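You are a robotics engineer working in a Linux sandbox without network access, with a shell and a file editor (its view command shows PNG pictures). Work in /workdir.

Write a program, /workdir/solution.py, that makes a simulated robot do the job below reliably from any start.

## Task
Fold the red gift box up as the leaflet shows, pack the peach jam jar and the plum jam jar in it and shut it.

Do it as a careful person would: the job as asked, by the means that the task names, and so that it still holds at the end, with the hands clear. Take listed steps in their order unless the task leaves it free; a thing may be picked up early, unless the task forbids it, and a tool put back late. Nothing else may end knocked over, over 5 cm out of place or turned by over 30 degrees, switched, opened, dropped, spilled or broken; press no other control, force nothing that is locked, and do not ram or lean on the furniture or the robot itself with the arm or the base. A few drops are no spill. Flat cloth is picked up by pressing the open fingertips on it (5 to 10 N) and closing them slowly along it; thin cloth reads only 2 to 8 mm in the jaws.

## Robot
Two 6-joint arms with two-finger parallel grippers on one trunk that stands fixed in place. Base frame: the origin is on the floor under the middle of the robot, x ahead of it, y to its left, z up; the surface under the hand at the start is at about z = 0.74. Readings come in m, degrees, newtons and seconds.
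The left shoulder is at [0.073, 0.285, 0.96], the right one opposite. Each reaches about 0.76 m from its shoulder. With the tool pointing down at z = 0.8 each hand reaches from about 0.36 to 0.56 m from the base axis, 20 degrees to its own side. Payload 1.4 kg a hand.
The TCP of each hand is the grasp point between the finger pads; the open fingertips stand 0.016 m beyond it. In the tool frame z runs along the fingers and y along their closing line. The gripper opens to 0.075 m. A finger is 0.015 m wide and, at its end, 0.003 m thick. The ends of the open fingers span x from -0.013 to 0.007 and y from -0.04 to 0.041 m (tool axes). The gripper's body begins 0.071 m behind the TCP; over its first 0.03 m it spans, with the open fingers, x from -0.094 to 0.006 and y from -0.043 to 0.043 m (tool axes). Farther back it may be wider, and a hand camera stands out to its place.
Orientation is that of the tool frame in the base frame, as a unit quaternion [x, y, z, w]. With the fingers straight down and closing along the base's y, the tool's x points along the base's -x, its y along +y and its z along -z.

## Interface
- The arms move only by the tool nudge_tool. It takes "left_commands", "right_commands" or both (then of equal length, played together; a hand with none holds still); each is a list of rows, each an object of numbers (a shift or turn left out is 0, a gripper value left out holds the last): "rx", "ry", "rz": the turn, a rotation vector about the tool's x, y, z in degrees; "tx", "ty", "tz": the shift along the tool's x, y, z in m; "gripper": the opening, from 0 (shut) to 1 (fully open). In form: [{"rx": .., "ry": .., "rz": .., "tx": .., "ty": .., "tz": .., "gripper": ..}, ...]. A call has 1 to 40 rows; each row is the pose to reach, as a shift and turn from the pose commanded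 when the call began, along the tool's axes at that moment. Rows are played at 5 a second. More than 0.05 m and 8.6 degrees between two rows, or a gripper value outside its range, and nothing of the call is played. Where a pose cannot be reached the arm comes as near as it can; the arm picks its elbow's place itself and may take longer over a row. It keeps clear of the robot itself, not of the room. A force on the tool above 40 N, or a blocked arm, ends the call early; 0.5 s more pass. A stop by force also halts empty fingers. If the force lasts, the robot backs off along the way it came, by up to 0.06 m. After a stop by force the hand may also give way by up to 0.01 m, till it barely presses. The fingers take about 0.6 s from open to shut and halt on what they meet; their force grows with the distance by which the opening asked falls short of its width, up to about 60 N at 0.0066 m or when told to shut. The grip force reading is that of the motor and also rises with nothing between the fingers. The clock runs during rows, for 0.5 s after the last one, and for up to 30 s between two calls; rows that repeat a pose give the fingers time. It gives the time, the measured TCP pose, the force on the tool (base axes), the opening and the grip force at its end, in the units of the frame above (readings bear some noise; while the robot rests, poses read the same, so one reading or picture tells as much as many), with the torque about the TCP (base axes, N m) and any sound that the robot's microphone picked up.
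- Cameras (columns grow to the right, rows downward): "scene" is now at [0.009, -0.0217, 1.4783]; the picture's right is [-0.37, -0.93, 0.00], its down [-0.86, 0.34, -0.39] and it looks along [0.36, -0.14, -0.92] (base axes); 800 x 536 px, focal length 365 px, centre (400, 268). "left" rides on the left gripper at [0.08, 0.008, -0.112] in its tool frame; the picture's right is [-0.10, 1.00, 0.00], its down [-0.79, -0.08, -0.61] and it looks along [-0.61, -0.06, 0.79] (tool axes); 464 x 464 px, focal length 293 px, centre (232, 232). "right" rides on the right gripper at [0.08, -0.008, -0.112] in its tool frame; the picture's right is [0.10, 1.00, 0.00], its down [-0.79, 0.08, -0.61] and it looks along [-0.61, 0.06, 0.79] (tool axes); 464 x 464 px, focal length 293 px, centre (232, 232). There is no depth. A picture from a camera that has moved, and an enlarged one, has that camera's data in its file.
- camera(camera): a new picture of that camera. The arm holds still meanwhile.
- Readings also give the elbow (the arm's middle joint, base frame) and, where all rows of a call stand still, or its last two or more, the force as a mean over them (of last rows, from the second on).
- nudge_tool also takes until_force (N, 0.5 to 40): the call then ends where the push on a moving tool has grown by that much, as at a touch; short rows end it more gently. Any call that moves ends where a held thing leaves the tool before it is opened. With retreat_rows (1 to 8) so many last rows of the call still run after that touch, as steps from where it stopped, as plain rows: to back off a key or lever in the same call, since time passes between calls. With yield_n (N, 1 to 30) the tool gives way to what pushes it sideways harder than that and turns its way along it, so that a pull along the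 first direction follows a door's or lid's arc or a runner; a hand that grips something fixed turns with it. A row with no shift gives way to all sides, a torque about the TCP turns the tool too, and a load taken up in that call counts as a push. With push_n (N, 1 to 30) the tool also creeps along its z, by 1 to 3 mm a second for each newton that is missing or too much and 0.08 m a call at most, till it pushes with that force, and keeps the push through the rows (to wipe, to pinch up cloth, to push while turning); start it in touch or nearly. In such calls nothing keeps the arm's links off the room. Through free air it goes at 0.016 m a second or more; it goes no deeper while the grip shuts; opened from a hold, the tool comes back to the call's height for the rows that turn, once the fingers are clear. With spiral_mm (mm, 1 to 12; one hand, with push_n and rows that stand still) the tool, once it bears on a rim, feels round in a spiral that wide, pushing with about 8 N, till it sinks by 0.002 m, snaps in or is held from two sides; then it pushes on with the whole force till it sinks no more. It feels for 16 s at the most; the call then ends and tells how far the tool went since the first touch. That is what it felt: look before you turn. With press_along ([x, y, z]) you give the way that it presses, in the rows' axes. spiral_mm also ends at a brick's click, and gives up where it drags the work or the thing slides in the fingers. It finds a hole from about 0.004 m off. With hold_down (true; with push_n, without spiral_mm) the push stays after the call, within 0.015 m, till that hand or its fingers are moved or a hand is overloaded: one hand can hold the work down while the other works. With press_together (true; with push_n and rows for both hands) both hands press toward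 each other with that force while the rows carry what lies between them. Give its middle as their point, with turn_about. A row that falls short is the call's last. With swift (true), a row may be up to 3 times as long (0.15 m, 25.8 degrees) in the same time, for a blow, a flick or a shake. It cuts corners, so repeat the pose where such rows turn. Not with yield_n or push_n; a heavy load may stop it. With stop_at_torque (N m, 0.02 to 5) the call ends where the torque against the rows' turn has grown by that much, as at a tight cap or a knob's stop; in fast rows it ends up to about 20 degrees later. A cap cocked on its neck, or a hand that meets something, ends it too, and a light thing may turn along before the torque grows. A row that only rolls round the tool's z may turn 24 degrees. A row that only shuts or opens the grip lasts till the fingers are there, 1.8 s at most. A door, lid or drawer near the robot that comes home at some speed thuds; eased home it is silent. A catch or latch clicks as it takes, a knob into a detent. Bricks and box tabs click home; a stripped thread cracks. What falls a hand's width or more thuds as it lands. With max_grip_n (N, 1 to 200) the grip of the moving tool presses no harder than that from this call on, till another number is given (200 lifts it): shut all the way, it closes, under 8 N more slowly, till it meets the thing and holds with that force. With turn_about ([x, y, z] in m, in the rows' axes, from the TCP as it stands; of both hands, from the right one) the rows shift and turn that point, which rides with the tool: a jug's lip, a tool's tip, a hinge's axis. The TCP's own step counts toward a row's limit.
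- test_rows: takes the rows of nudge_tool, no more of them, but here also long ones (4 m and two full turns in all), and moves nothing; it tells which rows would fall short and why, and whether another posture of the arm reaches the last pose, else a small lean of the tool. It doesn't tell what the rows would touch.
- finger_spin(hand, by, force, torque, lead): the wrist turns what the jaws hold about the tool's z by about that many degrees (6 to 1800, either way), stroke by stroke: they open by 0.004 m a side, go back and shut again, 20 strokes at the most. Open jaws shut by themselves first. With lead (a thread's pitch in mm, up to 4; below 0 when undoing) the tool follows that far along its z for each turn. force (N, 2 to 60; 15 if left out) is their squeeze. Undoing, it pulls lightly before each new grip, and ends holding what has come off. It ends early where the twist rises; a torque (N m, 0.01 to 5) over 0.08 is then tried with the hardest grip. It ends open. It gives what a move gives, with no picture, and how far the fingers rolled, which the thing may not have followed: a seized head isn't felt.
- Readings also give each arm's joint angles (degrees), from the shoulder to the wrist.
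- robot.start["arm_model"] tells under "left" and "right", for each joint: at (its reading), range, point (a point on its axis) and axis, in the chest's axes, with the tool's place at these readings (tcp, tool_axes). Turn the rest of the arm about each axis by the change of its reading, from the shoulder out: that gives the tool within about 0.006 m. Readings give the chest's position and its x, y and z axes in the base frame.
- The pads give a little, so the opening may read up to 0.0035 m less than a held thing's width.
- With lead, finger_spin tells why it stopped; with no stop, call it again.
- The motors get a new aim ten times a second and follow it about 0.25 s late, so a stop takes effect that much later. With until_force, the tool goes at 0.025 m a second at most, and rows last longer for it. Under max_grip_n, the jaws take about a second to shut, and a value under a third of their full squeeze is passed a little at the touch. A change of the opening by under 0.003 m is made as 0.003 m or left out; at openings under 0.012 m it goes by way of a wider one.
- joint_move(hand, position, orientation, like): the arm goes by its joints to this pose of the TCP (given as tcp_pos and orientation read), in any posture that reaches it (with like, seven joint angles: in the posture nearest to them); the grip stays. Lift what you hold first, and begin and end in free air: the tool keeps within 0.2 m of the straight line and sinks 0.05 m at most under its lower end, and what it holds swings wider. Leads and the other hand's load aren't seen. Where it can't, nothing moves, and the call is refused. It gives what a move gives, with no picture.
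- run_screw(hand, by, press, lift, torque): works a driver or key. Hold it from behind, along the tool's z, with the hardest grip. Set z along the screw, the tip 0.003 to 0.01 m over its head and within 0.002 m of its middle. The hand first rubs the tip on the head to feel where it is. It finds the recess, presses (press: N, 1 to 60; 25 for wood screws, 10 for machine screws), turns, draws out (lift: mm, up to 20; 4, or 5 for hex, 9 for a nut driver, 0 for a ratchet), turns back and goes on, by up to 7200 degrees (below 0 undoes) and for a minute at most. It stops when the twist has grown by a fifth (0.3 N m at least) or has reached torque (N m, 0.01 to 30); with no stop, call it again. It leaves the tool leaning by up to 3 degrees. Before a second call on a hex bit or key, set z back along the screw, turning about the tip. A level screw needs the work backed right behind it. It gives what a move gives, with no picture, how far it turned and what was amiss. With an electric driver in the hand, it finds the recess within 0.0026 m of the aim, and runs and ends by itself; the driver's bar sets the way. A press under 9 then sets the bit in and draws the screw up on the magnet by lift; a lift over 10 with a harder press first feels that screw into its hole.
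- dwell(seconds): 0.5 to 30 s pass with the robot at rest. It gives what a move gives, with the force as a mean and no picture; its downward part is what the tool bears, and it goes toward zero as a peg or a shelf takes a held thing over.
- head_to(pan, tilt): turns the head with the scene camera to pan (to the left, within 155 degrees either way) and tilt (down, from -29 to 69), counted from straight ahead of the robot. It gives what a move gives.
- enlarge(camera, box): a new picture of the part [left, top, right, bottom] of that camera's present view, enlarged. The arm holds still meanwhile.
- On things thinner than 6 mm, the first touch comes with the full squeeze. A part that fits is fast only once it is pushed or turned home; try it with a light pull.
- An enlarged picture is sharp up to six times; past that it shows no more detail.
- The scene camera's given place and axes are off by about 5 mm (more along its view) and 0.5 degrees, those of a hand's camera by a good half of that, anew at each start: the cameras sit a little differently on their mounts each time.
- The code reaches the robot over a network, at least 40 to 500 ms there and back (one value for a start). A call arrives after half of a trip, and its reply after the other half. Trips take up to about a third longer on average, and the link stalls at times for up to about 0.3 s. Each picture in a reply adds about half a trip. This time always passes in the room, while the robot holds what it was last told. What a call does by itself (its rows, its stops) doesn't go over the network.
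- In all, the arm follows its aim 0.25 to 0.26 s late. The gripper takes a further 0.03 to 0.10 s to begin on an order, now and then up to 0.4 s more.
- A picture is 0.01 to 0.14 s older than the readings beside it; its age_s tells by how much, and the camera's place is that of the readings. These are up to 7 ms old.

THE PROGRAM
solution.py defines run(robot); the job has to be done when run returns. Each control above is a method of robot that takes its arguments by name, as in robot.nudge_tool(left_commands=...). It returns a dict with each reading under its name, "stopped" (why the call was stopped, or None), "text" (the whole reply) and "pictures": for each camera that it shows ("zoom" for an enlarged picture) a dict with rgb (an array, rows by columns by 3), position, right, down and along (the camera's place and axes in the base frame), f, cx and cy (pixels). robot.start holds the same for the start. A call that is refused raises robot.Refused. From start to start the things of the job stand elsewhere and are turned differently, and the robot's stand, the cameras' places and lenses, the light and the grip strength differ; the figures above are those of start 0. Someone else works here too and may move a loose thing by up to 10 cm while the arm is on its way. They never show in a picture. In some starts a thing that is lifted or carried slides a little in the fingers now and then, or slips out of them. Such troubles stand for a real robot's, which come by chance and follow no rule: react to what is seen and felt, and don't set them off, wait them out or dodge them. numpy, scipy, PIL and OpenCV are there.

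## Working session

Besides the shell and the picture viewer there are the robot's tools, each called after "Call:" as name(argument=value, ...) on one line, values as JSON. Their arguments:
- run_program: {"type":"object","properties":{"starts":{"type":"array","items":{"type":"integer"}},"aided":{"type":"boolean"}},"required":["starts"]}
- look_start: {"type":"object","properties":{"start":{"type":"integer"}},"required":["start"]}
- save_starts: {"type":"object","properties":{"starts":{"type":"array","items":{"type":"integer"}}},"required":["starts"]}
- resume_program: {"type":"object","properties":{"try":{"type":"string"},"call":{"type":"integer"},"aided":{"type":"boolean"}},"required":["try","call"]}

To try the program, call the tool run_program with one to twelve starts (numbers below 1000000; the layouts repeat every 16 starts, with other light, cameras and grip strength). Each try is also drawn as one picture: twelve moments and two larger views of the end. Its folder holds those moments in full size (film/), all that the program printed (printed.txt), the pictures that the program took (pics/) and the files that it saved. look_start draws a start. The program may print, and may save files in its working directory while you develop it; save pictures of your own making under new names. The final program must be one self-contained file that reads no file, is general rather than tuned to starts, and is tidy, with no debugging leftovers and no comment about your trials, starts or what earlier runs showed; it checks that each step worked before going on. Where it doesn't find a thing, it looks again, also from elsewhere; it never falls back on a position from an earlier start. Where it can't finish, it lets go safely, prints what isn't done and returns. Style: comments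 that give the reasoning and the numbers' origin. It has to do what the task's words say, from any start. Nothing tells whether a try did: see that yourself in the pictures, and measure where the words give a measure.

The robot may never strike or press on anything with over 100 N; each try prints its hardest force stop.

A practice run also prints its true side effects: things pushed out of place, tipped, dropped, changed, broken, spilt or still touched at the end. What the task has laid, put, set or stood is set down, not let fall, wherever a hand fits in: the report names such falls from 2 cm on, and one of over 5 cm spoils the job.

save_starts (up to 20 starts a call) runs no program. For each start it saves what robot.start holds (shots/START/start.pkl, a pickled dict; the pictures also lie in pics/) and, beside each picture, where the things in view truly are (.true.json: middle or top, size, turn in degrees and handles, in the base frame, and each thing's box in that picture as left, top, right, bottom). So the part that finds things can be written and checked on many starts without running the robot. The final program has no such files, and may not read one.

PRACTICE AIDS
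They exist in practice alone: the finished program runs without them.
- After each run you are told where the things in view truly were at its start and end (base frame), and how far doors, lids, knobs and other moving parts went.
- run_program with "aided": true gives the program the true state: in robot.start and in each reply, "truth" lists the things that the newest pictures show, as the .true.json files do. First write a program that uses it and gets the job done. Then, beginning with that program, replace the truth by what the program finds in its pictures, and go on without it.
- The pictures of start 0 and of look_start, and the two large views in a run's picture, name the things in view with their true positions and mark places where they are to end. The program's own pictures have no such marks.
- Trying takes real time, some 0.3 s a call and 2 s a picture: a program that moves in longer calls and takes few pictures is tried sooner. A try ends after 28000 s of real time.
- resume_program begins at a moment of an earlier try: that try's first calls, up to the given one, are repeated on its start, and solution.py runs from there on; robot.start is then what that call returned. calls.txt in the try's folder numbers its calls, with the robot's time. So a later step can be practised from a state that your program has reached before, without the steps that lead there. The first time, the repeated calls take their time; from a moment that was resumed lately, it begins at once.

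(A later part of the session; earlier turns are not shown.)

```bash
cd /workdir && ls dev && wc -l dev/*.py && cat dev/core.py
```

```text
body.pkl
body.py
cal.py
ck
colfit.py
core.py
dry.py
e1.py
e10.py
e11.py
e12.py
e13.py
e14.py
e15.py
e16.py
e17.py
e18.py
e2.py
e3.py
e4.py
e5.py
e6.py
e7.py
e8.py
e9.py
geo.py
kin.py
l.sh
lib0.py
lib1.py
lib2.py
m1.py
m2.py
mk.sh
model.py
mont.py
pnp.pkl
pnp.py
rect.py
rect2.py
steps.py
top.py
truth.py
v.sh
    24 dev/body.py
    49 dev/cal.py
    40 dev/colfit.py
   482 dev/core.py
    26 dev/dry.py
    17 dev/e1.py
    25 dev/e10.py
    19 dev/e11.py
    11 dev/e12.py
    16 dev/e13.py
    19 dev/e14.py
    35 dev/e15.py
     9 dev/e16.py
     8 dev/e17.py
    24 dev/e18.py
    30 dev/e2.py
    24 dev/e3.py
    36 dev/e4.py
    24 dev/e5.py
    26 dev/e6.py
    24 dev/e7.py
    30 dev/e8.py
    22 dev/e9.py
    14 dev/geo.py
    28 dev/kin.py
    45 dev/lib0.py
   152 dev/lib1.py
   285 dev/lib2.py
    21 dev/m1.py
    12 dev/m2.py
   109 dev/model.py
    13 dev/mont.py
    28 dev/pnp.py
    15 dev/rect.py
    19 dev/rect2.py
   395 dev/steps.py
    15 dev/top.py
    80 dev/truth.py
  2251 total
from functools import lru_cache
from math import cos, radians, sin

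import numpy as np
import cv2
from scipy.spatial.transform import Rotation

# Lengths are in mm, angles in degrees and forces in N throughout.
X, Y, Z = np.eye(3)
TABLE = 740.0
SIDE = {'left': -1, 'right': 1}
OTHER = {'left': 'right', 'right': 'left'}


    """A planned motion cannot be played."""


class Failed(Exception):
    """A step did not give the result that it should."""


# ---------------------------------------------------------------- geometry

def sind(a):
    return sin(radians(a))


def cosd(a):
    return cos(radians(a))


def wrap(a):
    return (a + 180) % 360 - 180


def unit(v):
    return np.asarray(v, float) / np.linalg.norm(v)


def cross(a, b):
    return np.array([a[1] * b[2] - a[2] * b[1], a[2] * b[0] - a[0] * b[2], a[0] * b[1] - a[1] * b[0]])


def turn(axis, deg):
    x, y, z = axis.tolist()
    c, s = cosd(deg), sind(deg)
    k = 1 - c
    return np.array([[c + k * x * x, k * x * y - s * z, k * x * z + s * y],
                     [k * x * y + s * z, c + k * y * y, k * y * z - s * x],
                     [k * x * z - s * y, k * y * z + s * x, c + k * z * z]])


def rotvec(R):
    return np.degrees(Rotation.from_matrix(R).as_rotvec())


def spin(w):
    size = np.linalg.norm(w)
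    return turn(np.asarray(w) / size, size) if size > 1e-9 else np.eye(3)


def upright(camera):
    """Tool axes with the fingers straight down and the camera on the given side."""
    return np.c_[camera, cross(-Z, camera), -Z]


# ---------------------------------------------------------------- the box
# The blank's outline, measured in enlarged pictures. u runs along the front wall, v from the
# front wall to the lid. Each panel: name, parent, a point and the axis of its crease, outline.

CARD = 3.0


def panel_table():
    def whole(half):
        return half + [(-u, v) for u, v in half[::-1]]

    ear = [(90, 59.5), (138, 59.5), (142, 63.5), (142, 106.5), (117.3, 120.7), (90, 122.3)]
    wing = [(82, 127.2), (91, 128.3), (100, 131.5), (108.5, 136.8), (121, 147), (131.5, 160),
            (140.6, 173.2), (140.6, 207.2), (82, 228)]
    tuck = [(77.2, 234.3), (77.2, 275), (75.9, 282.4), (70.8, 290), (63.9, 294.8), (55.8, 296.5)]
    table = [('floor', None, (0, 0), X, whole([(93.3, -56.5), (93.3, 56.5)])),
             ('front', 'floor', (0, -56.5), -X, whole([(90, -56.5), (90, -124.4)])),
             ('back', 'floor', (0, 56.5), X, whole([(90, 56.5), (90, 124.6)])),
             ('lid', 'back', (0, 124.6), X, whole([(82.3, 124.6), (82.3, 234.3)])),
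             ('tuck', 'lid', (0, 234.3), X, whole(tuck))]
    for side, s in SIDE.items():
        for name, parent, u, outline in (
                ('front ear', 'front', 90, [(u, -v) for u, v in ear]),
                ('back ear', 'back', 90, ear),
                ('outer', 'floor', 93.3, [(93.3, -58.3), (161.3, -58.3), (161.3, 58.3), (93.3, 58.3)]),
                ('top', side + ' outer', 161.3, [(161.3, -54), (168.1, -53.7), (168.1, 53.7), (161.3, 54)]),
                ('inner', side + ' top', 168.1, [(168.1, -53.7), (233.6, -50.6), (233.6, 50.6), (168.1, 53.7)]),
                ('wing', 'lid', 82, wing)):
            table.append((side + ' ' + name, parent, (u * s, 0), -s * Y, [(s * a, b) for a, b in outline]))
    return table


def sides_of(outline):
    """Outward normals and offsets of a convex outline's sides, padded to twelve."""
    a = np.array(outline, float)
    d = np.roll(a, -1, 0) - a
    n = np.c_[d[:, 1], -d[:, 0]] / np.linalg.norm(d, axis=1)[:, None]
    n *= np.sign(((a - a.mean(0)) * n).sum(1))[:, None]
    return np.resize(np.c_[n, (a * n).sum(1)], (12, 3))


PANELS = panel_table()
PANEL = {p[0]: i for i, p in enumerate(PANELS)}
PARENT = [PANEL.get(p[1]) for p in PANELS]
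HINGE = np.array([(*p[2], CARD / 2) for p in PANELS])
AXIS = np.array([p[3] for p in PANELS])
OUTLINE = [np.array(p[4], float) for p in PANELS]
SIDES = np.array([sides_of(p[4]) for p in PANELS])


def rest_angle(most):
    """Where a crease comes to rest: it is elastic up to 13 degrees and keeps 58 % of the rest."""
    return np.sign(most) * 0.58 * max(abs(most) - 13, 0)


class Box:
    """The floor's place and all crease angles. Never changed; the methods give new ones."""

    def __init__(self, R, t, angles=None):
        self.R, self.t = R, np.array(t, float)
        self.angles = np.zeros(len(PANELS)) if angles is None else angles
        self.U, self.V = R[:, 0], R[:, 1]
        self.yaw = np.degrees(np.arctan2(R[1, 0], R[0, 0]))
        self._frames = None

    def __getitem__(self, name):
        return self.angles[PANEL[name]]

    def frames(self):
        """For each panel the rotation and shift from blank coordinates to the base frame."""
        if self._frames is None:
            R, t = [self.R], [self.t]
            for i in range(1, len(PANELS)):
                r, j = turn(AXIS[i], self.angles[i]), PARENT[i]
                R.append(R[j] @ r)
                t.append(t[j] + R[j] @ (HINGE[i] - r @ HINGE[i]))
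            self._frames = np.array(R), np.array(t)
        return self._frames

    def at(self, u, v, z=0.0, on='floor'):
        R, t = self.frames()
        return R[PANEL[on]] @ (u, v, z) + t[PANEL[on]]

    def axes(self, name):
        return self.frames()[0][PANEL[name]]

    def folded(self, changes):
        angles = self.angles.copy()
        for name, angle in changes.items():
            angles[PANEL[name]] = angle
        return Box(self.R, self.t, angles)

    def placed(self, x, y, yaw):
        return Box(turn(Z, yaw), (x, y, TABLE), self.angles)

    def turned(self, R, about):
        return Box(R @ self.R, about + R @ (self.t - about), self.angles)

    def corners(self):
        R, t = self.frames()
        return np.vstack([o @ R[i][:, :2].T + t[i] for i, o in enumerate(OUTLINE)])

    def distance(self, points):
        """Distance of each point from the nearest panel."""
        R, t = self.frames()
        local = (points - t[:, None]) @ R
        beside = (local[..., :2] @ SIDES[..., :2].transpose(0, 2, 1) - SIDES[:, None, :, 2]).max(2)
        above = np.abs(local[..., 2] - CARD / 2) - CARD / 2
        return np.hypot(np.maximum(beside, 0), np.maximum(above, 0)).min(0)


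# ---------------------------------------------------------------- the arms
# Link lengths and joint ranges are those of robot.start["arm_model"]. Poses here are those of
# the fingertips, TIP beyond the TCP.

TIP = 16.0
FLANGE = np.array([[0, 0, 1.0], [0, 1, 0], [-1, 0, 0]])
WRIST_TO_TIP = np.array([44, 0, 166.4 + TIP])
LOWEST = np.array([-148, -88, 2, -88, 2, -118.0])
HIGHEST = np.array([173, 118, 175, 88, 178, 118.0])
MASS = np.array([1.2, 0.9, 0.4, 0.35, 0.7])
STIFFNESS = np.radians([80, 80, 80, 10, 10, 10.0])   # N m per degree of lag behind the command
FLEX = np.array([0.05, 0.05, 0.12, 0.7, 0.3, 0])     # degrees per N m that the readings miss


def chain(hand, q):
    """Fingertip, tool axes, and a point and the axis of each joint."""
    s = SIDE[hand]
    p, R, points, axes = np.array([60, -300 * s, 960.0]), np.eye(3), [], []
    links = ((s * Z, 0, (20, 0, 0)), (Y, 0, (0, 0, 264)), (Y, -90, (245, 0, 60)), (Y, 0, (73.9, 0, 0)),
             (-s * Z, -90, (0, 0, 0)), (s * X, 0, (0, 0, 0)))
    for angle, (axis, zero, link) in zip(q, links):
        points.append(p)
        axes.append(R @ axis)
        R = R @ turn(axis, angle + zero)
        p = p + R @ link
    R = R @ FLANGE
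    return p + R @ WRIST_TO_TIP, R, np.array(points), np.array(axes)


def joints(hand, p, R):
    """Joint angles for a fingertip pose, elbow up."""
    s = SIDE[hand]
    wrist = p - R @ WRIST_TO_TIP - (60, -300 * s, 960)
    heading = np.arctan2(wrist[1], wrist[0])
    M = turn(Z, -np.degrees(heading)) @ R @ FLANGE.T
    yaw, pitch = np.arcsin(np.clip(M[1, 0], -1, 1)), np.arctan2(-M[2, 0], M[0, 0])
    roll = np.arctan2(-M[1, 2], M[1, 1])
    out, up = np.hypot(*wrist[:2]) - 20 - 73.9 * np.cos(pitch), wrist[2] + 73.9 * np.sin(pitch)
    a, b, d = 264, np.hypot(245, 60), np.hypot(out, up)
    if not 40 < d < a + b - 2:
        raise Unfit('out of reach')
    shoulder = np.pi / 2 - np.arctan2(up, out) - np.arccos((a * a + d * d - b * b) / (2 * a * d))
    elbow = np.pi - np.arccos((a * a + b * b - d * d) / (2 * a * b)) + np.arctan2(60, 245)
    return np.degrees([s * heading, shoulder, elbow, pitch - shoulder - elbow + np.pi / 2,
                       np.pi / 2 - s * yaw, s * roll])


def weight_torque(R, points, axes):
    P = points
    middles = np.array([(P[1] + P[2]) / 2, (P[2] + P[3]) / 2, (P[3] + P[4]) / 2, P[4], P[4] + R[:, 2] * 60])
    first = (0, 0, 1, 2, 3, 4)
    return np.array([cross(MASS[k:] @ (middles[k:] - P[j]), -9.81 * Z) @ axes[j]
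                     for j, k in enumerate(first)]) / 1000


# The hand as balls (x, y, z, radius in the fingertip frame), from its pictures: a finger is a
# blade that widens at 42 degrees away from the camera; then come the rail, motor and camera.
FINGER = np.array([(x, r, -d, r) for d, r, xs in (
    (2, 1.6, (4, -5)), (12, 2.2, (3, -5, -13)), (24, 3, (2, -10, -23)), (38, 4.5, (1, -16, -33)),
    (52, 7, (-1, -22, -43)), (64, 9.5, (-4, -28, -52))) for x in xs])
BODY = np.array([(x, y, -84, 14) for x in (-8, -32, -56, -80) for y in (-31, -10, 10, 31)]
                + [(-44, 0, -115, 34), (-44, 0, -145, 38), (10, 0, -130, 12), (32, 0, -132, 12),
                   (54, 0, -132, 12), (88, 0, -133, 24)])
ARM_RADII = np.array([44, 38, 50, 48, 45, 45, 55, 65, 55, 45, 45, 45, 45.0])
BLADES = 16   # so many of the first balls are the parts of the fingers that are meant to touch


@lru_cache(64)
def shape(hand, *angles_and_opening):
    """Middles and radii of the balls that fill an arm."""
    *q, opening = angles_and_opening
    p, R, P, A = chain(hand, q)
    one = FINGER + (0, opening / 2, 0, 0)
    tool = np.vstack([np.stack([one, one * (1, -1, 1, 1)], 1).reshape(-1, 4), BODY])
    f = np.linspace(0, 1, 6)[:, None]
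    middles = np.vstack([p + tool[:, :3] @ R.T, P[4], P[4] + cross(P[4] - P[3], A[3]) * 0.96,
                         P[3] + (P[2] - P[3]) * f, P[2] + (P[1] - P[2]) * f[1:]])
    return middles, np.r_[tool[:, 3], ARM_RADII]


class Pose:
    """Fingertip place, tool axes, opening, the force to exert, and the box as it should then be."""

    def __init__(self, p, R, opening=0.0, force=(0, 0, 0), box=None):
        self.p, self.R, self.opening = np.array(p, float), R, opening
        self.force, self.box = np.array(force, float), box

    def but(self, shift=0.0, opening=None, force=None, box=None):
        return Pose(self.p + shift, self.R, self.opening if opening is None else opening,
                    self.force if force is None else force, box)

    def back(self, by, opening=None):
        return self.but(-self.R[:, 2] * by, opening, (0, 0, 0))

    def towards(self, other, f):
        return Pose(self.p + (other.p - self.p) * f, self.R @ spin(rotvec(self.R.T @ other.R) * f),
                    self.opening + (other.opening - self.opening) * f,
                    self.force + (other.force - self.force) * f, other.box if f > 0.5 else self.box)


class Arm:
    """Turns wanted true poses into commands, and readings into true poses."""

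    def __init__(self, name, reply):
        self.name, self.offsets = name, np.zeros(6)
        self.aim = Pose(np.zeros(3), np.eye(3), reply[name + '_grip_width'] * 1000)
        self.read(reply)
        self.settle()

    def deflection(self, q, force):
        """What the true joint angles have over the read ones, and the joints' load."""
        p, R, points, axes = chain(self.name, q)
        load = np.cross(axes, p - points) @ force / 1000
        return self.offsets + FLEX * (weight_torque(R, points, axes) - load), load

    def read(self, reply):
        R = Rotation.from_quat(reply[self.name + '_orientation']).as_matrix()
        self.q = joints(self.name, np.array(reply[self.name + '_tcp_pos']) * 1000 + R[:, 2] * TIP, R)
        self.force = np.array(reply[self.name + '_wrist_force'])
        self.width = reply[self.name + '_grip_width'] * 1000
        self.p, self.R = chain(self.name, self.q + self.deflection(self.q, self.aim.force)[0])[:2]

    def settle(self):
        """After a stop the robot makes the measured pose its command."""
        self.command, self.aim = self.q, Pose(self.p, self.R, self.aim.opening)

    def solve(self, pose):
        """True and commanded joint angles. The soft joints push by lagging behind the command."""
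        q = joints(self.name, pose.p, pose.R)
        extra, load = self.deflection(q, pose.force)
        return q, q - extra + load / STIFFNESS

    def rows(self, poses, step, deg):
        out, before, (p0, R0) = [], self.aim, chain(self.name, self.command)[:2]
        for pose in poses:
            end = self.solve(pose)
            p1, R1 = chain(self.name, end[1])[:2]
            count = int(max(np.linalg.norm(p1 - p0) / step, np.linalg.norm(rotvec(R0.T @ R1)) / deg)) + 1
            for i in range(1, count):
                between = before.towards(pose, i / count)
                out.append((between, *self.solve(between)))
            out.append((pose, *end))
            before, p0, R0 = pose, p1, R1
        return out

    def encode(self, rows):
        p0, R0 = chain(self.name, self.command)[:2]
        out = []
        for pose, _, command in rows:
            p, R = chain(self.name, command)[:2]
            shift = R0.T @ (p - R[:, 2] * TIP - p0 + R0[:, 2] * TIP) / 1000
            values = (*shift, *rotvec(R0.T @ R), np.clip(pose.opening / 75, 0, 1))
            out.append(dict(zip(('tx', 'ty', 'tz', 'rx', 'ry', 'rz', 'gripper'), map(float, values))))
        return out

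    def swing(self, poses):
        """Way points that join the poses by turning the joints evenly."""
        out, q0 = [], joints(self.name, self.aim.p, self.aim.R)
        for pose in poses:
            q1 = joints(self.name, pose.p, pose.R)
            count = int((np.abs(q1 - q0) / (5, 5, 5, 6, 6, 7)).max()) + 1
            out += [Pose(*chain(self.name, q0 + (q1 - q0) * i / count)[:2], pose.opening)
                    for i in range(1, count + 1)]
            q0 = q1
        return out


PARK = {name: Pose((270, -470 * s, 955), upright(turn(Z, -20 * s) @ -X)) for name, s in SIDE.items()}
JAR_RADIUS, JAR_HEIGHT = 27.0, 42.0


class Bot:
    """Both arms and what is known of the table. Every step is rehearsed before it is played."""

    def __init__(self, robot):
        self.robot, self.reply = robot, robot.start
        self.arms = {name: Arm(name, robot.start) for name in SIDE}
        self.box, self.jars, self.room = None, {}, 580.0
        self.rehearsing = False
        self.heard = ''

    def first(self, step, options):
        """Plays step(*option) with the first option that passes a quick and a full rehearsal."""
        why, mode = 'no option', self.rehearsing
        for option in options:
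            saved = [dict(vars(a)) for a in self.arms.values()], self.box, self.jars
            for self.rehearsing in [mode] if mode else ['quick', 'full']:
                try:
                    result, why = step(*option), None
                except Unfit as error:
                    why = str(error)
                if mode and not why:
                    return result
                for arm, state in zip(self.arms.values(), saved[0]):
                    vars(arm).update(state)
                self.box, self.jars = saved[1:]
                if why:
                    break
            self.rehearsing = mode
            trace(self, step, option, why)
            if not why:
                return step(*option)
        raise Unfit(why)

    def check(self, state, moving, box, touch):
        """Raises Unfit if the arms in this state would meet anything."""
        slack = 0 if self.rehearsing else 1
        true = {n: shape(n, *q, pose.opening) for n, (pose, q, _) in state.items()}
        told = {n: shape(n, *command, pose.opening) for n, (pose, _, command) in state.items()}
        for n in moving:
            _, q, command = state[n]
            if min((command - LOWEST).min(), (HIGHEST - command).min()) < 4 - 4 * slack:
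                raise Unfit('joint limit')
            # The robot keeps commanded poses out of its own body, x < 158 below z = 888.
            c, r = (a[:-9] for a in told[n])
            if (np.hypot(np.maximum(c[:, 0] - 158, 0), np.maximum(c[:, 2] - 888, 0)) - 0.85 * r).min() < -8 * slack:
                raise Unfit('own body')
            if not self.rehearsing:
                continue
            # A joint that lags by some 12 degrees counts as blocked.
            if np.abs(command + self.arms[n].offsets - q).max() > 11.3:
                raise Unfit('wrist load')
            c, r = (a[BLADES if touch else 0:] for a in true[n])
            if (c[:, 2] - r).min() < TABLE + 2:
                raise Unfit('table')
            if (c[:, 0] + r - 0.2 * (c[:, 2] - TABLE)).max() > self.room:
                raise Unfit('leaflet')
            if box and (box.distance(c) - r).min() < (0.5 if touch else 4):
                raise Unfit('box')
            for jar in self.jars.values():
                beside = np.hypot(*(c - jar)[:, :2].T) - JAR_RADIUS
                if (np.hypot(np.maximum(beside, 0), np.maximum(c[:, 2] - jar[2] - JAR_HEIGHT, 0)) - r).min() < 5:
                    raise Unfit('jar')
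        for shapes in (true, told):
            (a, ra), (b, rb) = shapes.values()
            if (np.linalg.norm(a[:, None] - b, axis=2) - ra[:, None] - rb).min() < 8 - 16 * slack:
                raise Unfit('other arm')

    def move(self, paths, step=20, deg=6, touch=True, **options):
        """Plays a list of poses for each hand named in paths, in step with each other."""
        if self.rehearsing:
            step, deg = (40, 15) if touch else (25, 12)
        rows = {n: self.arms[n].rows(poses, step, deg) for n, poses in paths.items()}
        count = max(len(r) for r in rows.values())
        rows = {n: r + r[-1:] * (count - len(r)) for n, r in rows.items()}
        state = {n: (a.aim, joints(n, a.aim.p, a.aim.R), a.command) for n, a in self.arms.items()}
        box = self.box
        for i in range(count):
            for n in rows:
                state[n] = rows[n][i]
                box = state[n][0].box or box
            self.check(state, rows, box, touch)
        for i in range(0, count, 40):
            part = {n: r[i:i + 40] for n, r in rows.items()}
            orders = {} if self.rehearsing else {n + '_commands': self.arms[n].encode(r) for n, r in part.items()}
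            for n, r in part.items():
                arm = self.arms[n]
                arm.aim, arm.command = r[-1][0].but(), r[-1][2]
                arm.p, arm.R, arm.width = arm.aim.p, arm.aim.R, max(arm.aim.opening, CARD)
            if orders:
                self.note(self.robot.nudge_tool(**orders, **options), part)
        self.box = box

    def note(self, reply, moved=()):
        self.reply = reply
        self.heard += reply['text']
        for arm in self.arms.values():
            arm.read(reply)
        spy(self, reply)
        if moved and (reply['stopped'] or 'out of reach' in reply['text']):
            for n in SIDE if reply['stopped'] else moved:
                self.arms[n].settle()
            raise Failed(reply['stopped'] or 'the arm fell short')

    def go(self, n, poses, **options):
        self.move({n: poses}, **options)

    def travel(self, n, goal):
        """Takes a free hand through the air, over whatever is in the way."""
        arm, out = self.arms[n], -Y * SIDE[n]
        if self.rehearsing == 'quick':
            arm.aim, arm.command = goal, arm.solve(goal)[1]
            return self.go(n, [goal], touch=False)
        here = arm.aim.but(opening=min(arm.aim.opening, goal.opening), force=(0, 0, 0))
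        routes = [[goal], [goal.but(Z * 35), goal], [here.but(Z * 45), goal.but(Z * 45), goal],
                  [here.back(40), goal.back(40), goal], [here.back(40), goal.but(out * 90 + Z * 40), goal],
                  [here.but(out * 90 + Z * 40), goal.but(Z * 35), goal],
                  [here.but(out * 110 + Z * 20), goal.but(out * 110 + Z * 20), goal],
                  [here.but(Z * 60), PARK[n], goal.back(50), goal],
                  [here.back(50), PARK[n], goal.but(out * 90 + Z * 30), goal]]
        self.first(lambda via: self.go(n, arm.swing(via), step=48, deg=8.3, touch=False), [(r,) for r in routes])

    def park(self, *names):
        for n in names or SIDE:
            if np.linalg.norm(self.arms[n].aim.p - PARK[n].p) > 1:
                self.travel(n, PARK[n])

    def anchor(self, n):
        """Makes the robot's command for this arm the one that is kept here."""
        q = self.arms[n].command
        p, R = chain(n, q)[:2]
        self.note(self.robot.joint_move(hand=n, position=((p - R[:, 2] * TIP) / 1000).tolist(),
                                        orientation=Rotation.from_matrix(R).as_quat().tolist(),
                                        like=[float(a) for a in (*q[:2], 0, *q[2:])]))
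```

```bash
cd /workdir && cat dev/steps.py
```

```text
# ---------------------------------------------------------------- ways of touching the card

def leaning(camera, toward, lean):
    """Tool axes for a hand whose wrist leans toward a level direction."""
    return turn(cross(Z, toward), lean) @ upright(camera)


def heel(R, opening=0.0):
    """How far the lowest corner of the fingertips (11 by 3 mm each) lies below their middle."""
    return 5.5 * abs(R[2, 0]) + (3 + opening / 2) * abs(R[2, 1])


def level(v):
    return unit(v * (1, 1, 0))


def hands_along(direction):
    """Both hands, first the one on whose side this direction points."""
    return ('left', 'right') if direction[1] > 0 else ('right', 'left')


def stances(n):
    """Ways for a hand to press on the card while its wrist leaves room for the other one."""
    own = -Y * SIDE[n]
    out = [turn(Z, -a * SIDE[n]) @ own for a in (40, 10, -20)]
    return ([(leaning(o, o, 32), 40) for o in out] + [(leaning(-X, own, 30), 0)]
            + [(leaning(o, o, 20), 40) for o in out] + [(leaning(-X, own, 15), 0)])


def brace(b, n, spot, R, opening, force=16):
    """Pins the blank to the table."""
    rest = Pose(spot + Z * (CARD + heel(R, opening)), R, opening)
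    b.travel(n, rest.but(Z * 25))
    b.go(n, [rest.but(Z * 5), rest.but(-Z, force=-2 * Z), rest.but(force=-force * Z)], step=6)
    show(b, n, 'brace')


def unbrace(b, n):
    free = b.arms[n].aim.but(force=(0, 0, 0))
    b.go(n, [free, free.but(Z * 30)], step=25)


def braced(b, n, poses, **options):
    """Moves one hand while the bracing one resists 40 % of its level push.

    The table's friction takes the rest. Without that share the soft bracing arm would give way.
    """
    hold = b.arms[OTHER[n]].aim
    poses = [row[0] for row in b.arms[n].rows(poses, options.pop('step', 12), 7)]
    b.move({n: poses, OTHER[n]: [hold.but(force=hold.force * Z - 0.4 * p.force * (1, 1, 0)) for p in poses]},
           step=48, deg=8.4, **options)


def crease_moment(name, angle):
    """N mm to bend a crease: it yields at 13 degrees, with 1.15 for each mm of its length."""
    return 1.15 * np.ptp(OUTLINE[PANEL[name]] @ AXIS[PANEL[name]][:2]) * min(angle / 13, 1)


def swung(axis, angle):
    """The directions along a panel, away from its crease, and of its inner face."""
    along = cross(Z, axis) * cosd(angle) + Z * sind(angle)
    return along, cross(axis, along)


def lift_edge(b, n, name, crease, width, camera, pitch, push):
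    """Raises a flat panel by friction on its edge, far enough for the crease to keep a gap.

    One pad, down on the table, pushes the edge toward the crease and carries it up some 30 degrees.
    A lean of 10 degrees keeps the other finger above the card.
    """
    axis = b.box.R @ AXIS[PANEL[name]]
    out = cross(Z, axis)
    R = turn(axis, -10) @ leaning(camera, camera, pitch)
    pad = R[:, 1] * np.sign(R[:, 1] @ out) * 20

    def at(angle, gap=0.0, up=0.0, push=0.0, down=0.0):
        along, inward = swung(axis, angle)
        force = inward * crease_moment(name, angle) / width * (push > 0) - along * push - Z * down
        return Pose(crease + along * width + out * gap + Z * (heel(R) + up) - pad, R, 40, force)

    b.travel(n, at(0, 7, 20))
    b.go(n, [at(0, 7, 4)] + [at(0, 7, -1, down=1.5)] * 2, step=5)
    felt = np.clip(b.arms[n].p[2] - at(0).p[2], -3, 5)
    braced(b, n, [at(0, 0, felt, f, 2) for f in np.linspace(1, push, 8)] + [at(0, 0, felt, push, 1)]
           + [at(a, 0, felt, push) for a in range(0, 39, 2)] + [at(38, 0, felt, push)])
    show(b, n, 'lifted')
    braced(b, n, [at(a, 0, felt, f) for a, f in zip((30, 22, 16, 14), np.linspace(push, 0, 5)[1:])] + [at(14, 10, 12)])
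    show(b, n, 'let go')


def fold_over(b, n, name, crease, width, camera, pitch, most, press):
    """Wedges the shut fingers under a raised edge and folds the panel right over.

    The fingers lean 30 degrees all the way: first their back carries the edge, pushing it toward
    the crease so that it cannot slide off; from 60 degrees on their tip pushes the panel's face.
    """
    box, axis = b.box, b.box.R @ AXIS[PANEL[name]]
    R = turn(axis, -30) @ leaning(camera, camera, pitch)
    ahead = turn(axis, -30) @ -Z
    under = cross(axis, ahead)

    def at(angle, gap=0.0, force=0.0):
        along, inward = swung(axis, angle)
        edge = crease + Z * CARD / 2 + along * width - inward * CARD / 2
        if angle < 60:
            p = edge + ahead * 16 + under * (4.6 + gap)
        else:
            p = edge - along * 16 - inward * (gap + 3 * abs(inward @ under))
        p[2] = max(p[2], TABLE + heel(R))
        return Pose(p, R, 0, force * (inward - along * np.interp(angle, (25, 60, 110), (1.2, 0.25, 0))),
                    box.folded({name: angle}))

    start = max(box[name], 8)
    b.travel(n, at(start, 14).but(Z * 25))
    b.go(n, [at(start, 14), at(start), at(start, force=1.5)], step=8)
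    bend = crease_moment(name, 90) / (width - 12)
    braced(b, n, [at(a, 0, np.interp(a, (0, 13, 130, most), (0, bend, bend, press * 0.7)))
                  for a in np.arange(start + 4, most, 6)] + [at(most, 0, press)] * 3)
    show(b, n, 'flat')
    rest = rest_angle(most)
    back = [at(a, 0, bend * (a - rest) / (most - rest)) for a in np.arange(most - 10, rest, -12)]
    braced(b, n, back + [at(rest, 6), at(rest, 12).but(Z * 30, box=box.folded({name: rest}))])
    show(b, n, 'rest')


def astride(box, name, u, v, side, pitch):
    """The fingertips at a point of a standing panel, one on each face, the wrist leaning along it."""
    camera = side * cross(Z, level(box.axes(name)[:, 2]))
    return Pose(box.at(u, v, CARD / 2, name), leaning(camera, camera, pitch))


def pinch(b, n, pose, opening=30, grip=50):
    b.travel(n, pose.back(45, opening))
    b.go(n, [pose.but(opening=opening)], step=12)
    b.go(n, [pose] * 3, max_grip_n=grip)
    show(b, n, 'pinched')


def unpinch(b, n, opening=26, back=50):
    held = b.arms[n].aim
    b.go(n, [held.but(force=held.force / 2)] + [held.back(0, opening)] * 3 + [held.back(back, opening)],
         max_grip_n=200)


def carried(grip, before, after, force=(0, 0, 0), on='floor'):
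    """The pose of a hand that holds a panel fast while the box goes from one state to another."""
    (R0, t0), (R1, t1) = ((box.axes(on), box.at(0, 0, 0, on)) for box in (before, after))
    Q = R1 @ R0.T
    return Pose(t1 + Q @ (grip.p - t0), Q @ grip.R, grip.opening, force, after)


# ---------------------------------------------------------------- moving things about

def fitted(b, box):
    """The box moved toward the robot as far as is needed to keep it off the leaflet."""
    over = max(box.corners()[:, 0].max() - (b.room - 10), 0)
    return box.placed(box.t[0] - over, box.t[1], box.yaw)


def slide(b, x, y, yaw):
    """Slides the blank to a place by a panel that stands already, in as many grips as it takes."""

    def stroke(share, name, u, v, n, side, pitch):
        box = b.box
        grip = astride(box, name, u, v, side, pitch)
        change = np.array([goal.t[0] - box.t[0], y - box.t[1], wrap(yaw - box.yaw)])
        count = int(np.abs(change * share / (25, 25, 6)).max()) + 2
        states = [fitted(b, box.placed(*(np.array([*box.t[:2], box.yaw]) + change * f)))
                  for f in np.linspace(0, share, count + 1)[1:]]
        pinch(b, n, grip)
        b.go(n, [carried(grip, box, state) for state in states] * 1, step=15, deg=4)
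        show(b, n, 'slid')
        unpinch(b, n)
        b.park(n)

    for _ in range(5):
        goal = fitted(b, b.box.placed(x, y, yaw))
        if np.linalg.norm(goal.t - b.box.t) < 15 and abs(wrap(yaw - b.box.yaw)) < 5:
            return
        handles = [('front', u, -100) for u in (45, -45) if b.box['front'] > 70]
        handles += [(side + ' back ear', 118 * s, 88) for side, s in SIDE.items()
                    if b.box[side + ' back ear'] > 70 and not handles]
        b.first(stroke, [(share, *handle, n, side, pitch) for share in (1, 0.6, 0.3) for pitch in (0, 15, -15, 30)
                         for handle in handles for n in hands_along(b.box.at(*handle[1:], 0, handle[0]))
                         for side in (1, -1)])
        look(b)
    raise Failed('the blank could not be brought to its place')


def shift_jar(b, name, goal):
    """Sets a jar aside, carrying it just clear of the flat card."""

    def carry(n, heading, pitch):
        camera = turn(Z, heading) @ -X
        R = leaning(camera, camera, pitch)
        start = b.jars[name]
        grip = Pose(start + Z * 12, R, 75)
        b.travel(n, grip.back(60))
        b.jars = {k: p for k, p in b.jars.items() if k != name}
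        b.go(n, [grip], step=12)
        b.go(n, [grip.but(opening=0)] * 3, max_grip_n=25)
        show(b, n, 'jar')
        held = grip.but(opening=54)
        b.go(n, [p.but(opening=0) for p in (held.but(Z * 12), held.but(goal - start + Z * 12), held.but(goal - start))],
             step=15)
        down = grip.but(goal - start)
        b.go(n, [down] * 3 + [down.back(60)], max_grip_n=200)
        b.jars = {**b.jars, name: goal}

    n = hands_along(goal)[0]
    b.first(carry, [(n, heading, pitch) for pitch in (0, 15, -15, 30) for heading in (0, 45, -45, 90, -90)])
    b.park(n)


def clear_jars(b):
    for name, place in b.jars.items():
        aside = np.array([330, np.sign(place[1]) * 450, TABLE])
        if np.linalg.norm(place - aside) > 40:
            shift_jar(b, name, aside)


# ---------------------------------------------------------------- the creases

def raise_panel(b, name, places, width, hold, push, most, press):
    """Lifts a flat panel's edge and folds it over, so that it springs back to upright.

    places are pairs of a point on the crease and a point for the other hand to press on.
    """
    axis = b.box.R @ AXIS[PANEL[name]]
    postures = [(s * axis, pitch) for pitch in (0, 8, -8, 16, -16, 24) for s in (1, -1)]

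    def work(spot, anchor, n, R, opening):
        crease = b.box.at(*spot)
        brace(b, OTHER[n], b.box.at(*anchor), R, opening, hold)
        if b.box[name] < 6:
            b.first(lambda *posture: lift_edge(b, n, name, crease, width, *posture, push), postures)
            b.box = b.box.folded({name: 10})
            glance(b, name)
        if b.box[name] >= 6:
            b.first(lambda *posture: fold_over(b, n, name, crease, width, *posture, most, press), postures)
        else:
            b.go(n, [b.arms[n].aim.but(Z * 30)])
        unbrace(b, OTHER[n])
        b.park(n, OTHER[n])

    hands = hands_along(b.box.at(*places[0][0]) + cross(Z, axis) * width - b.box.at(*places[0][1]))
    b.first(work, [(*place, n, *stance) for n in hands for place in places for stance in stances(OTHER[n])])
    look(b)


def raise_back_ear(b, side):
    s, name = SIDE[side], side + ' back ear'
    for attempt in range(4):
        if b.box[name] > 84:
            return
        raise_panel(b, name, [((90 * s, 82), (u * s, 85)) for u in (-30, -70)], 52, 16, 7 + attempt, 174, 7)
    raise Failed('the %s would not stand up' % name)


def raise_front(b):
    near = -np.sign(b.box.U[0])
    for attempt in range(4):
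        if b.box['front'] > 85:
            return
        raise_panel(b, 'front', [((u * near, -56.5), (w * near, 20)) for u, w in ((25, 25), (50, 0))],
                    68, 19, 10.5, 166, 16 + 2 * attempt)
    raise Failed('the front wall would not stand up')


def turn_front_ear(b, side):
    """Creases a front ear in the air: it is pinched and rolled round its upright hinge."""
    s, name = SIDE[side], side + ' front ear'

    def roll(n, most, facing):
        start = b.box
        box = start.folded({'front': 90})   # the upright fingers draw the wall upright
        grip = astride(box, name, 135 * s, -98, facing * s, 0)
        rest = rest_angle(most) if most > 100 else box[name] + rest_angle(most - box[name])
        pinch(b, n, grip, 34)
        angles = [*np.arange(box[name], most, 7), most, most]
        b.go(n, [carried(grip, box, box.folded({name: a}), on=name) for a in angles], deg=8.3)
        show(b, n, 'rolled')
        b.go(n, [carried(grip, box, box.folded({name: a}), on=name) for a in [*np.arange(most, rest, -7), rest]], deg=8.3)
        unbrace(b, OTHER[n])
        unpinch(b, n, 20)
        b.box = start.folded({name: rest})
        show(b, n, 'rest')

    def work(most, n, hold, R, opening):
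        brace(b, OTHER[n], b.box.at(*hold), R, opening, 12)
        b.first(lambda facing: roll(n, most, facing), [(1,), (-1,)])
        b.park(n, OTHER[n])

    for _ in range(4):
        if b.box[name] > 82:
            return
        b.first(work, [(most, side, hold, *stance) for most in (170, 90, 60, 50, 40) if most > b.box[name] + 40
                       for hold in ((-60 * s, 90), (-60 * s, 170), (-150 * s, 0)) for stance in stances(OTHER[side])[:3]])
        look(b)
    raise Failed('the %s would not stay in' % name)


def raise_back(b, x):
    """Cranks the back wall up by its ears, hand over hand, and keeps hold of it.

    The wall cannot be folded over like the front one, since the lid hangs on it, so it would not
    stay up. A hand turns with its ear, up to a pitch of 50 degrees. The wall is left 2 degrees
    short of upright, so that the wings clear the side walls as these are rolled in.
    """

    def stage(n, pitch, holder):
        box, name = b.box, n + ' back ear'
        grip = astride(box, name, 122 * SIDE[n], 96.5, SIDE[n], pitch)
        most = min(box['back'] + 50 - pitch, 88)
        pinch(b, n, grip, 28)
        if holder:
            b.go(n, [grip.but(force=-3 * Z)])
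            unpinch(b, holder)
            b.park(holder)
        shift = np.clip(x - box.t[0], -60, 60)
        states = [box.placed(box.t[0] + shift * f, box.t[1], box.yaw).folded({'back': box['back'] + (most - box['back']) * f})
                  for f in np.linspace(0, 1, 12)]
        b.go(n, [carried(grip, box, fitted(b, state), -6 * Z, 'back') for state in states])
        show(b, n, 'cranked %.0f' % most)

    n, holder = 'right', None
    while b.box['back'] < 84:
        b.first(stage, [(n, pitch, holder) for pitch in range(int(max(-16, b.box['back'] - 44)), 40, 4)])
        n, holder = OTHER[n], n
        look(b)
    return holder


def roll_side(b, n):
    """Rolls a side wall up and over the ears till its tabs click, and keeps hold of it.

    The other hand holds the box and tips it, so that the fingers get under the flat wall. One
    fingertip then raises the wall and leads the inner wall over the top and down, while the other
    finger keeps the outer wall from springing back. At last the jaws squeeze both together.
    """
    s, m, box = SIDE[n], OTHER[n], b.box
    out, axis = box.U * s, -box.V * s
    hold = b.arms[m].aim

    def work(pitch, steep):
        def at(u, z, lean, opening, force=(0, 0, 0), angles=None):
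            """The pose that has the inner finger's tip at this place."""
            R = turn(axis, -lean) @ leaning(-box.V, -box.V, pitch)
            apart = R[:, 1] * np.sign(R[:, 1] @ out) * (opening / 2 + 1.5)
            state = box.folded(dict(zip((n + ' outer', n + ' top', n + ' inner'), angles))) if angles else None
            return Pose(box.at(u * s, 8, z) + apart, R, opening, force, state)

        def leading(outer, over, lean, opening=None):
            """The inner fingertip on the inner wall, which is turned by over from the outer one."""
            angles = (outer, min(over, 90), max(over - 90, 0))
            state = box.folded(dict(zip((n + ' outer', n + ' top', n + ' inner'), angles)))
            face = state.axes(n + ' inner')[:, 2]
            reach = np.interp(over, (90, 180), (40, 50))
            tip = state.at((168 + reach) * s, 8, 0, n + ' inner') - face * (1.5 + 5.5 * sind(pitch) * abs(face[2]))
            u, _, z = box.R.T @ (tip - box.t) * (s, 1, 1)
            if opening is None:
                opening = max((96.3 - u) / cosd(lean) - 3, 0)
            force = np.interp(over, (10, 25), (1.2, 3))
            return at(u, z, lean, opening, face * force, angles)

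        def wedging(outer):
            """The wall's free edge on the back of the shut fingers, 25 mm from their tips."""
            u = 93.3 + 141 * cosd(outer) - 25 * sind(steep) + 4.5 * cosd(steep)
            z = 141 * sind(outer) - 25 * cosd(steep) - 4.5 * sind(steep)
            return at(u, max(z, 7), steep, 0, -out * 1.0 + Z * 0.6, (outer, 0, 0))

        tipped = box.turned(turn(axis, 5.5), box.at(-93.3 * s, 0))
        b.go(m, [carried(hold, box, tipped, -3 * Z)], deg=2)
        b.travel(n, at(256, 30, steep, 0))
        b.go(n, [at(252, 7, steep, 0), at(220, 7, steep, 0), wedging(12).but(force=(0, 0, 0))], step=8)
        show(b, n, 'under')
        b.go(m, [carried(hold, box, box.folded({n + ' outer': 12}), -8 * Z)], deg=2)
        show(b, n, 'level')
        for part in ([wedging(a) for a in range(14, 90 - steep, 6)],
                     [leading(a, 8, 30, 0) for a in range(95 - steep, 91, 6)],
                     [leading(90, a, 28, np.interp(a, (10, 50), (0, 54))) for a in range(10, 51, 10)],
                     [leading(90, a, 28, 54) for a in range(60, 91, 10)],
                     [leading(90, a, np.interp(a, (90, 150), (28, 0))) for a in range(95, 131, 7)],
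                     [leading(90, a, np.interp(a, (90, 150), (28, 0))) for a in range(137, 173, 7)]):
            b.go(n, part, step=10, max_grip_n=60)
            show(b, n, 'roll %s' % [round(part[-1].box[n + k]) for k in (' outer', ' top', ' inner')])
            zoom(b, box.at(60 * s, 0, 40), 120)
        clamp = at(88.4, 20, 0, 0, angles=(90, 90, 90))
        b.go(n, [clamp] * 5, max_grip_n=60)
        show(b, n, 'clamped')
        zoom(b, box.at(60 * s, 0, 40), 120)

    b.first(work, [(pitch, steep) for pitch in (26, 30, 22, 35) for steep in (40, 32)])
```

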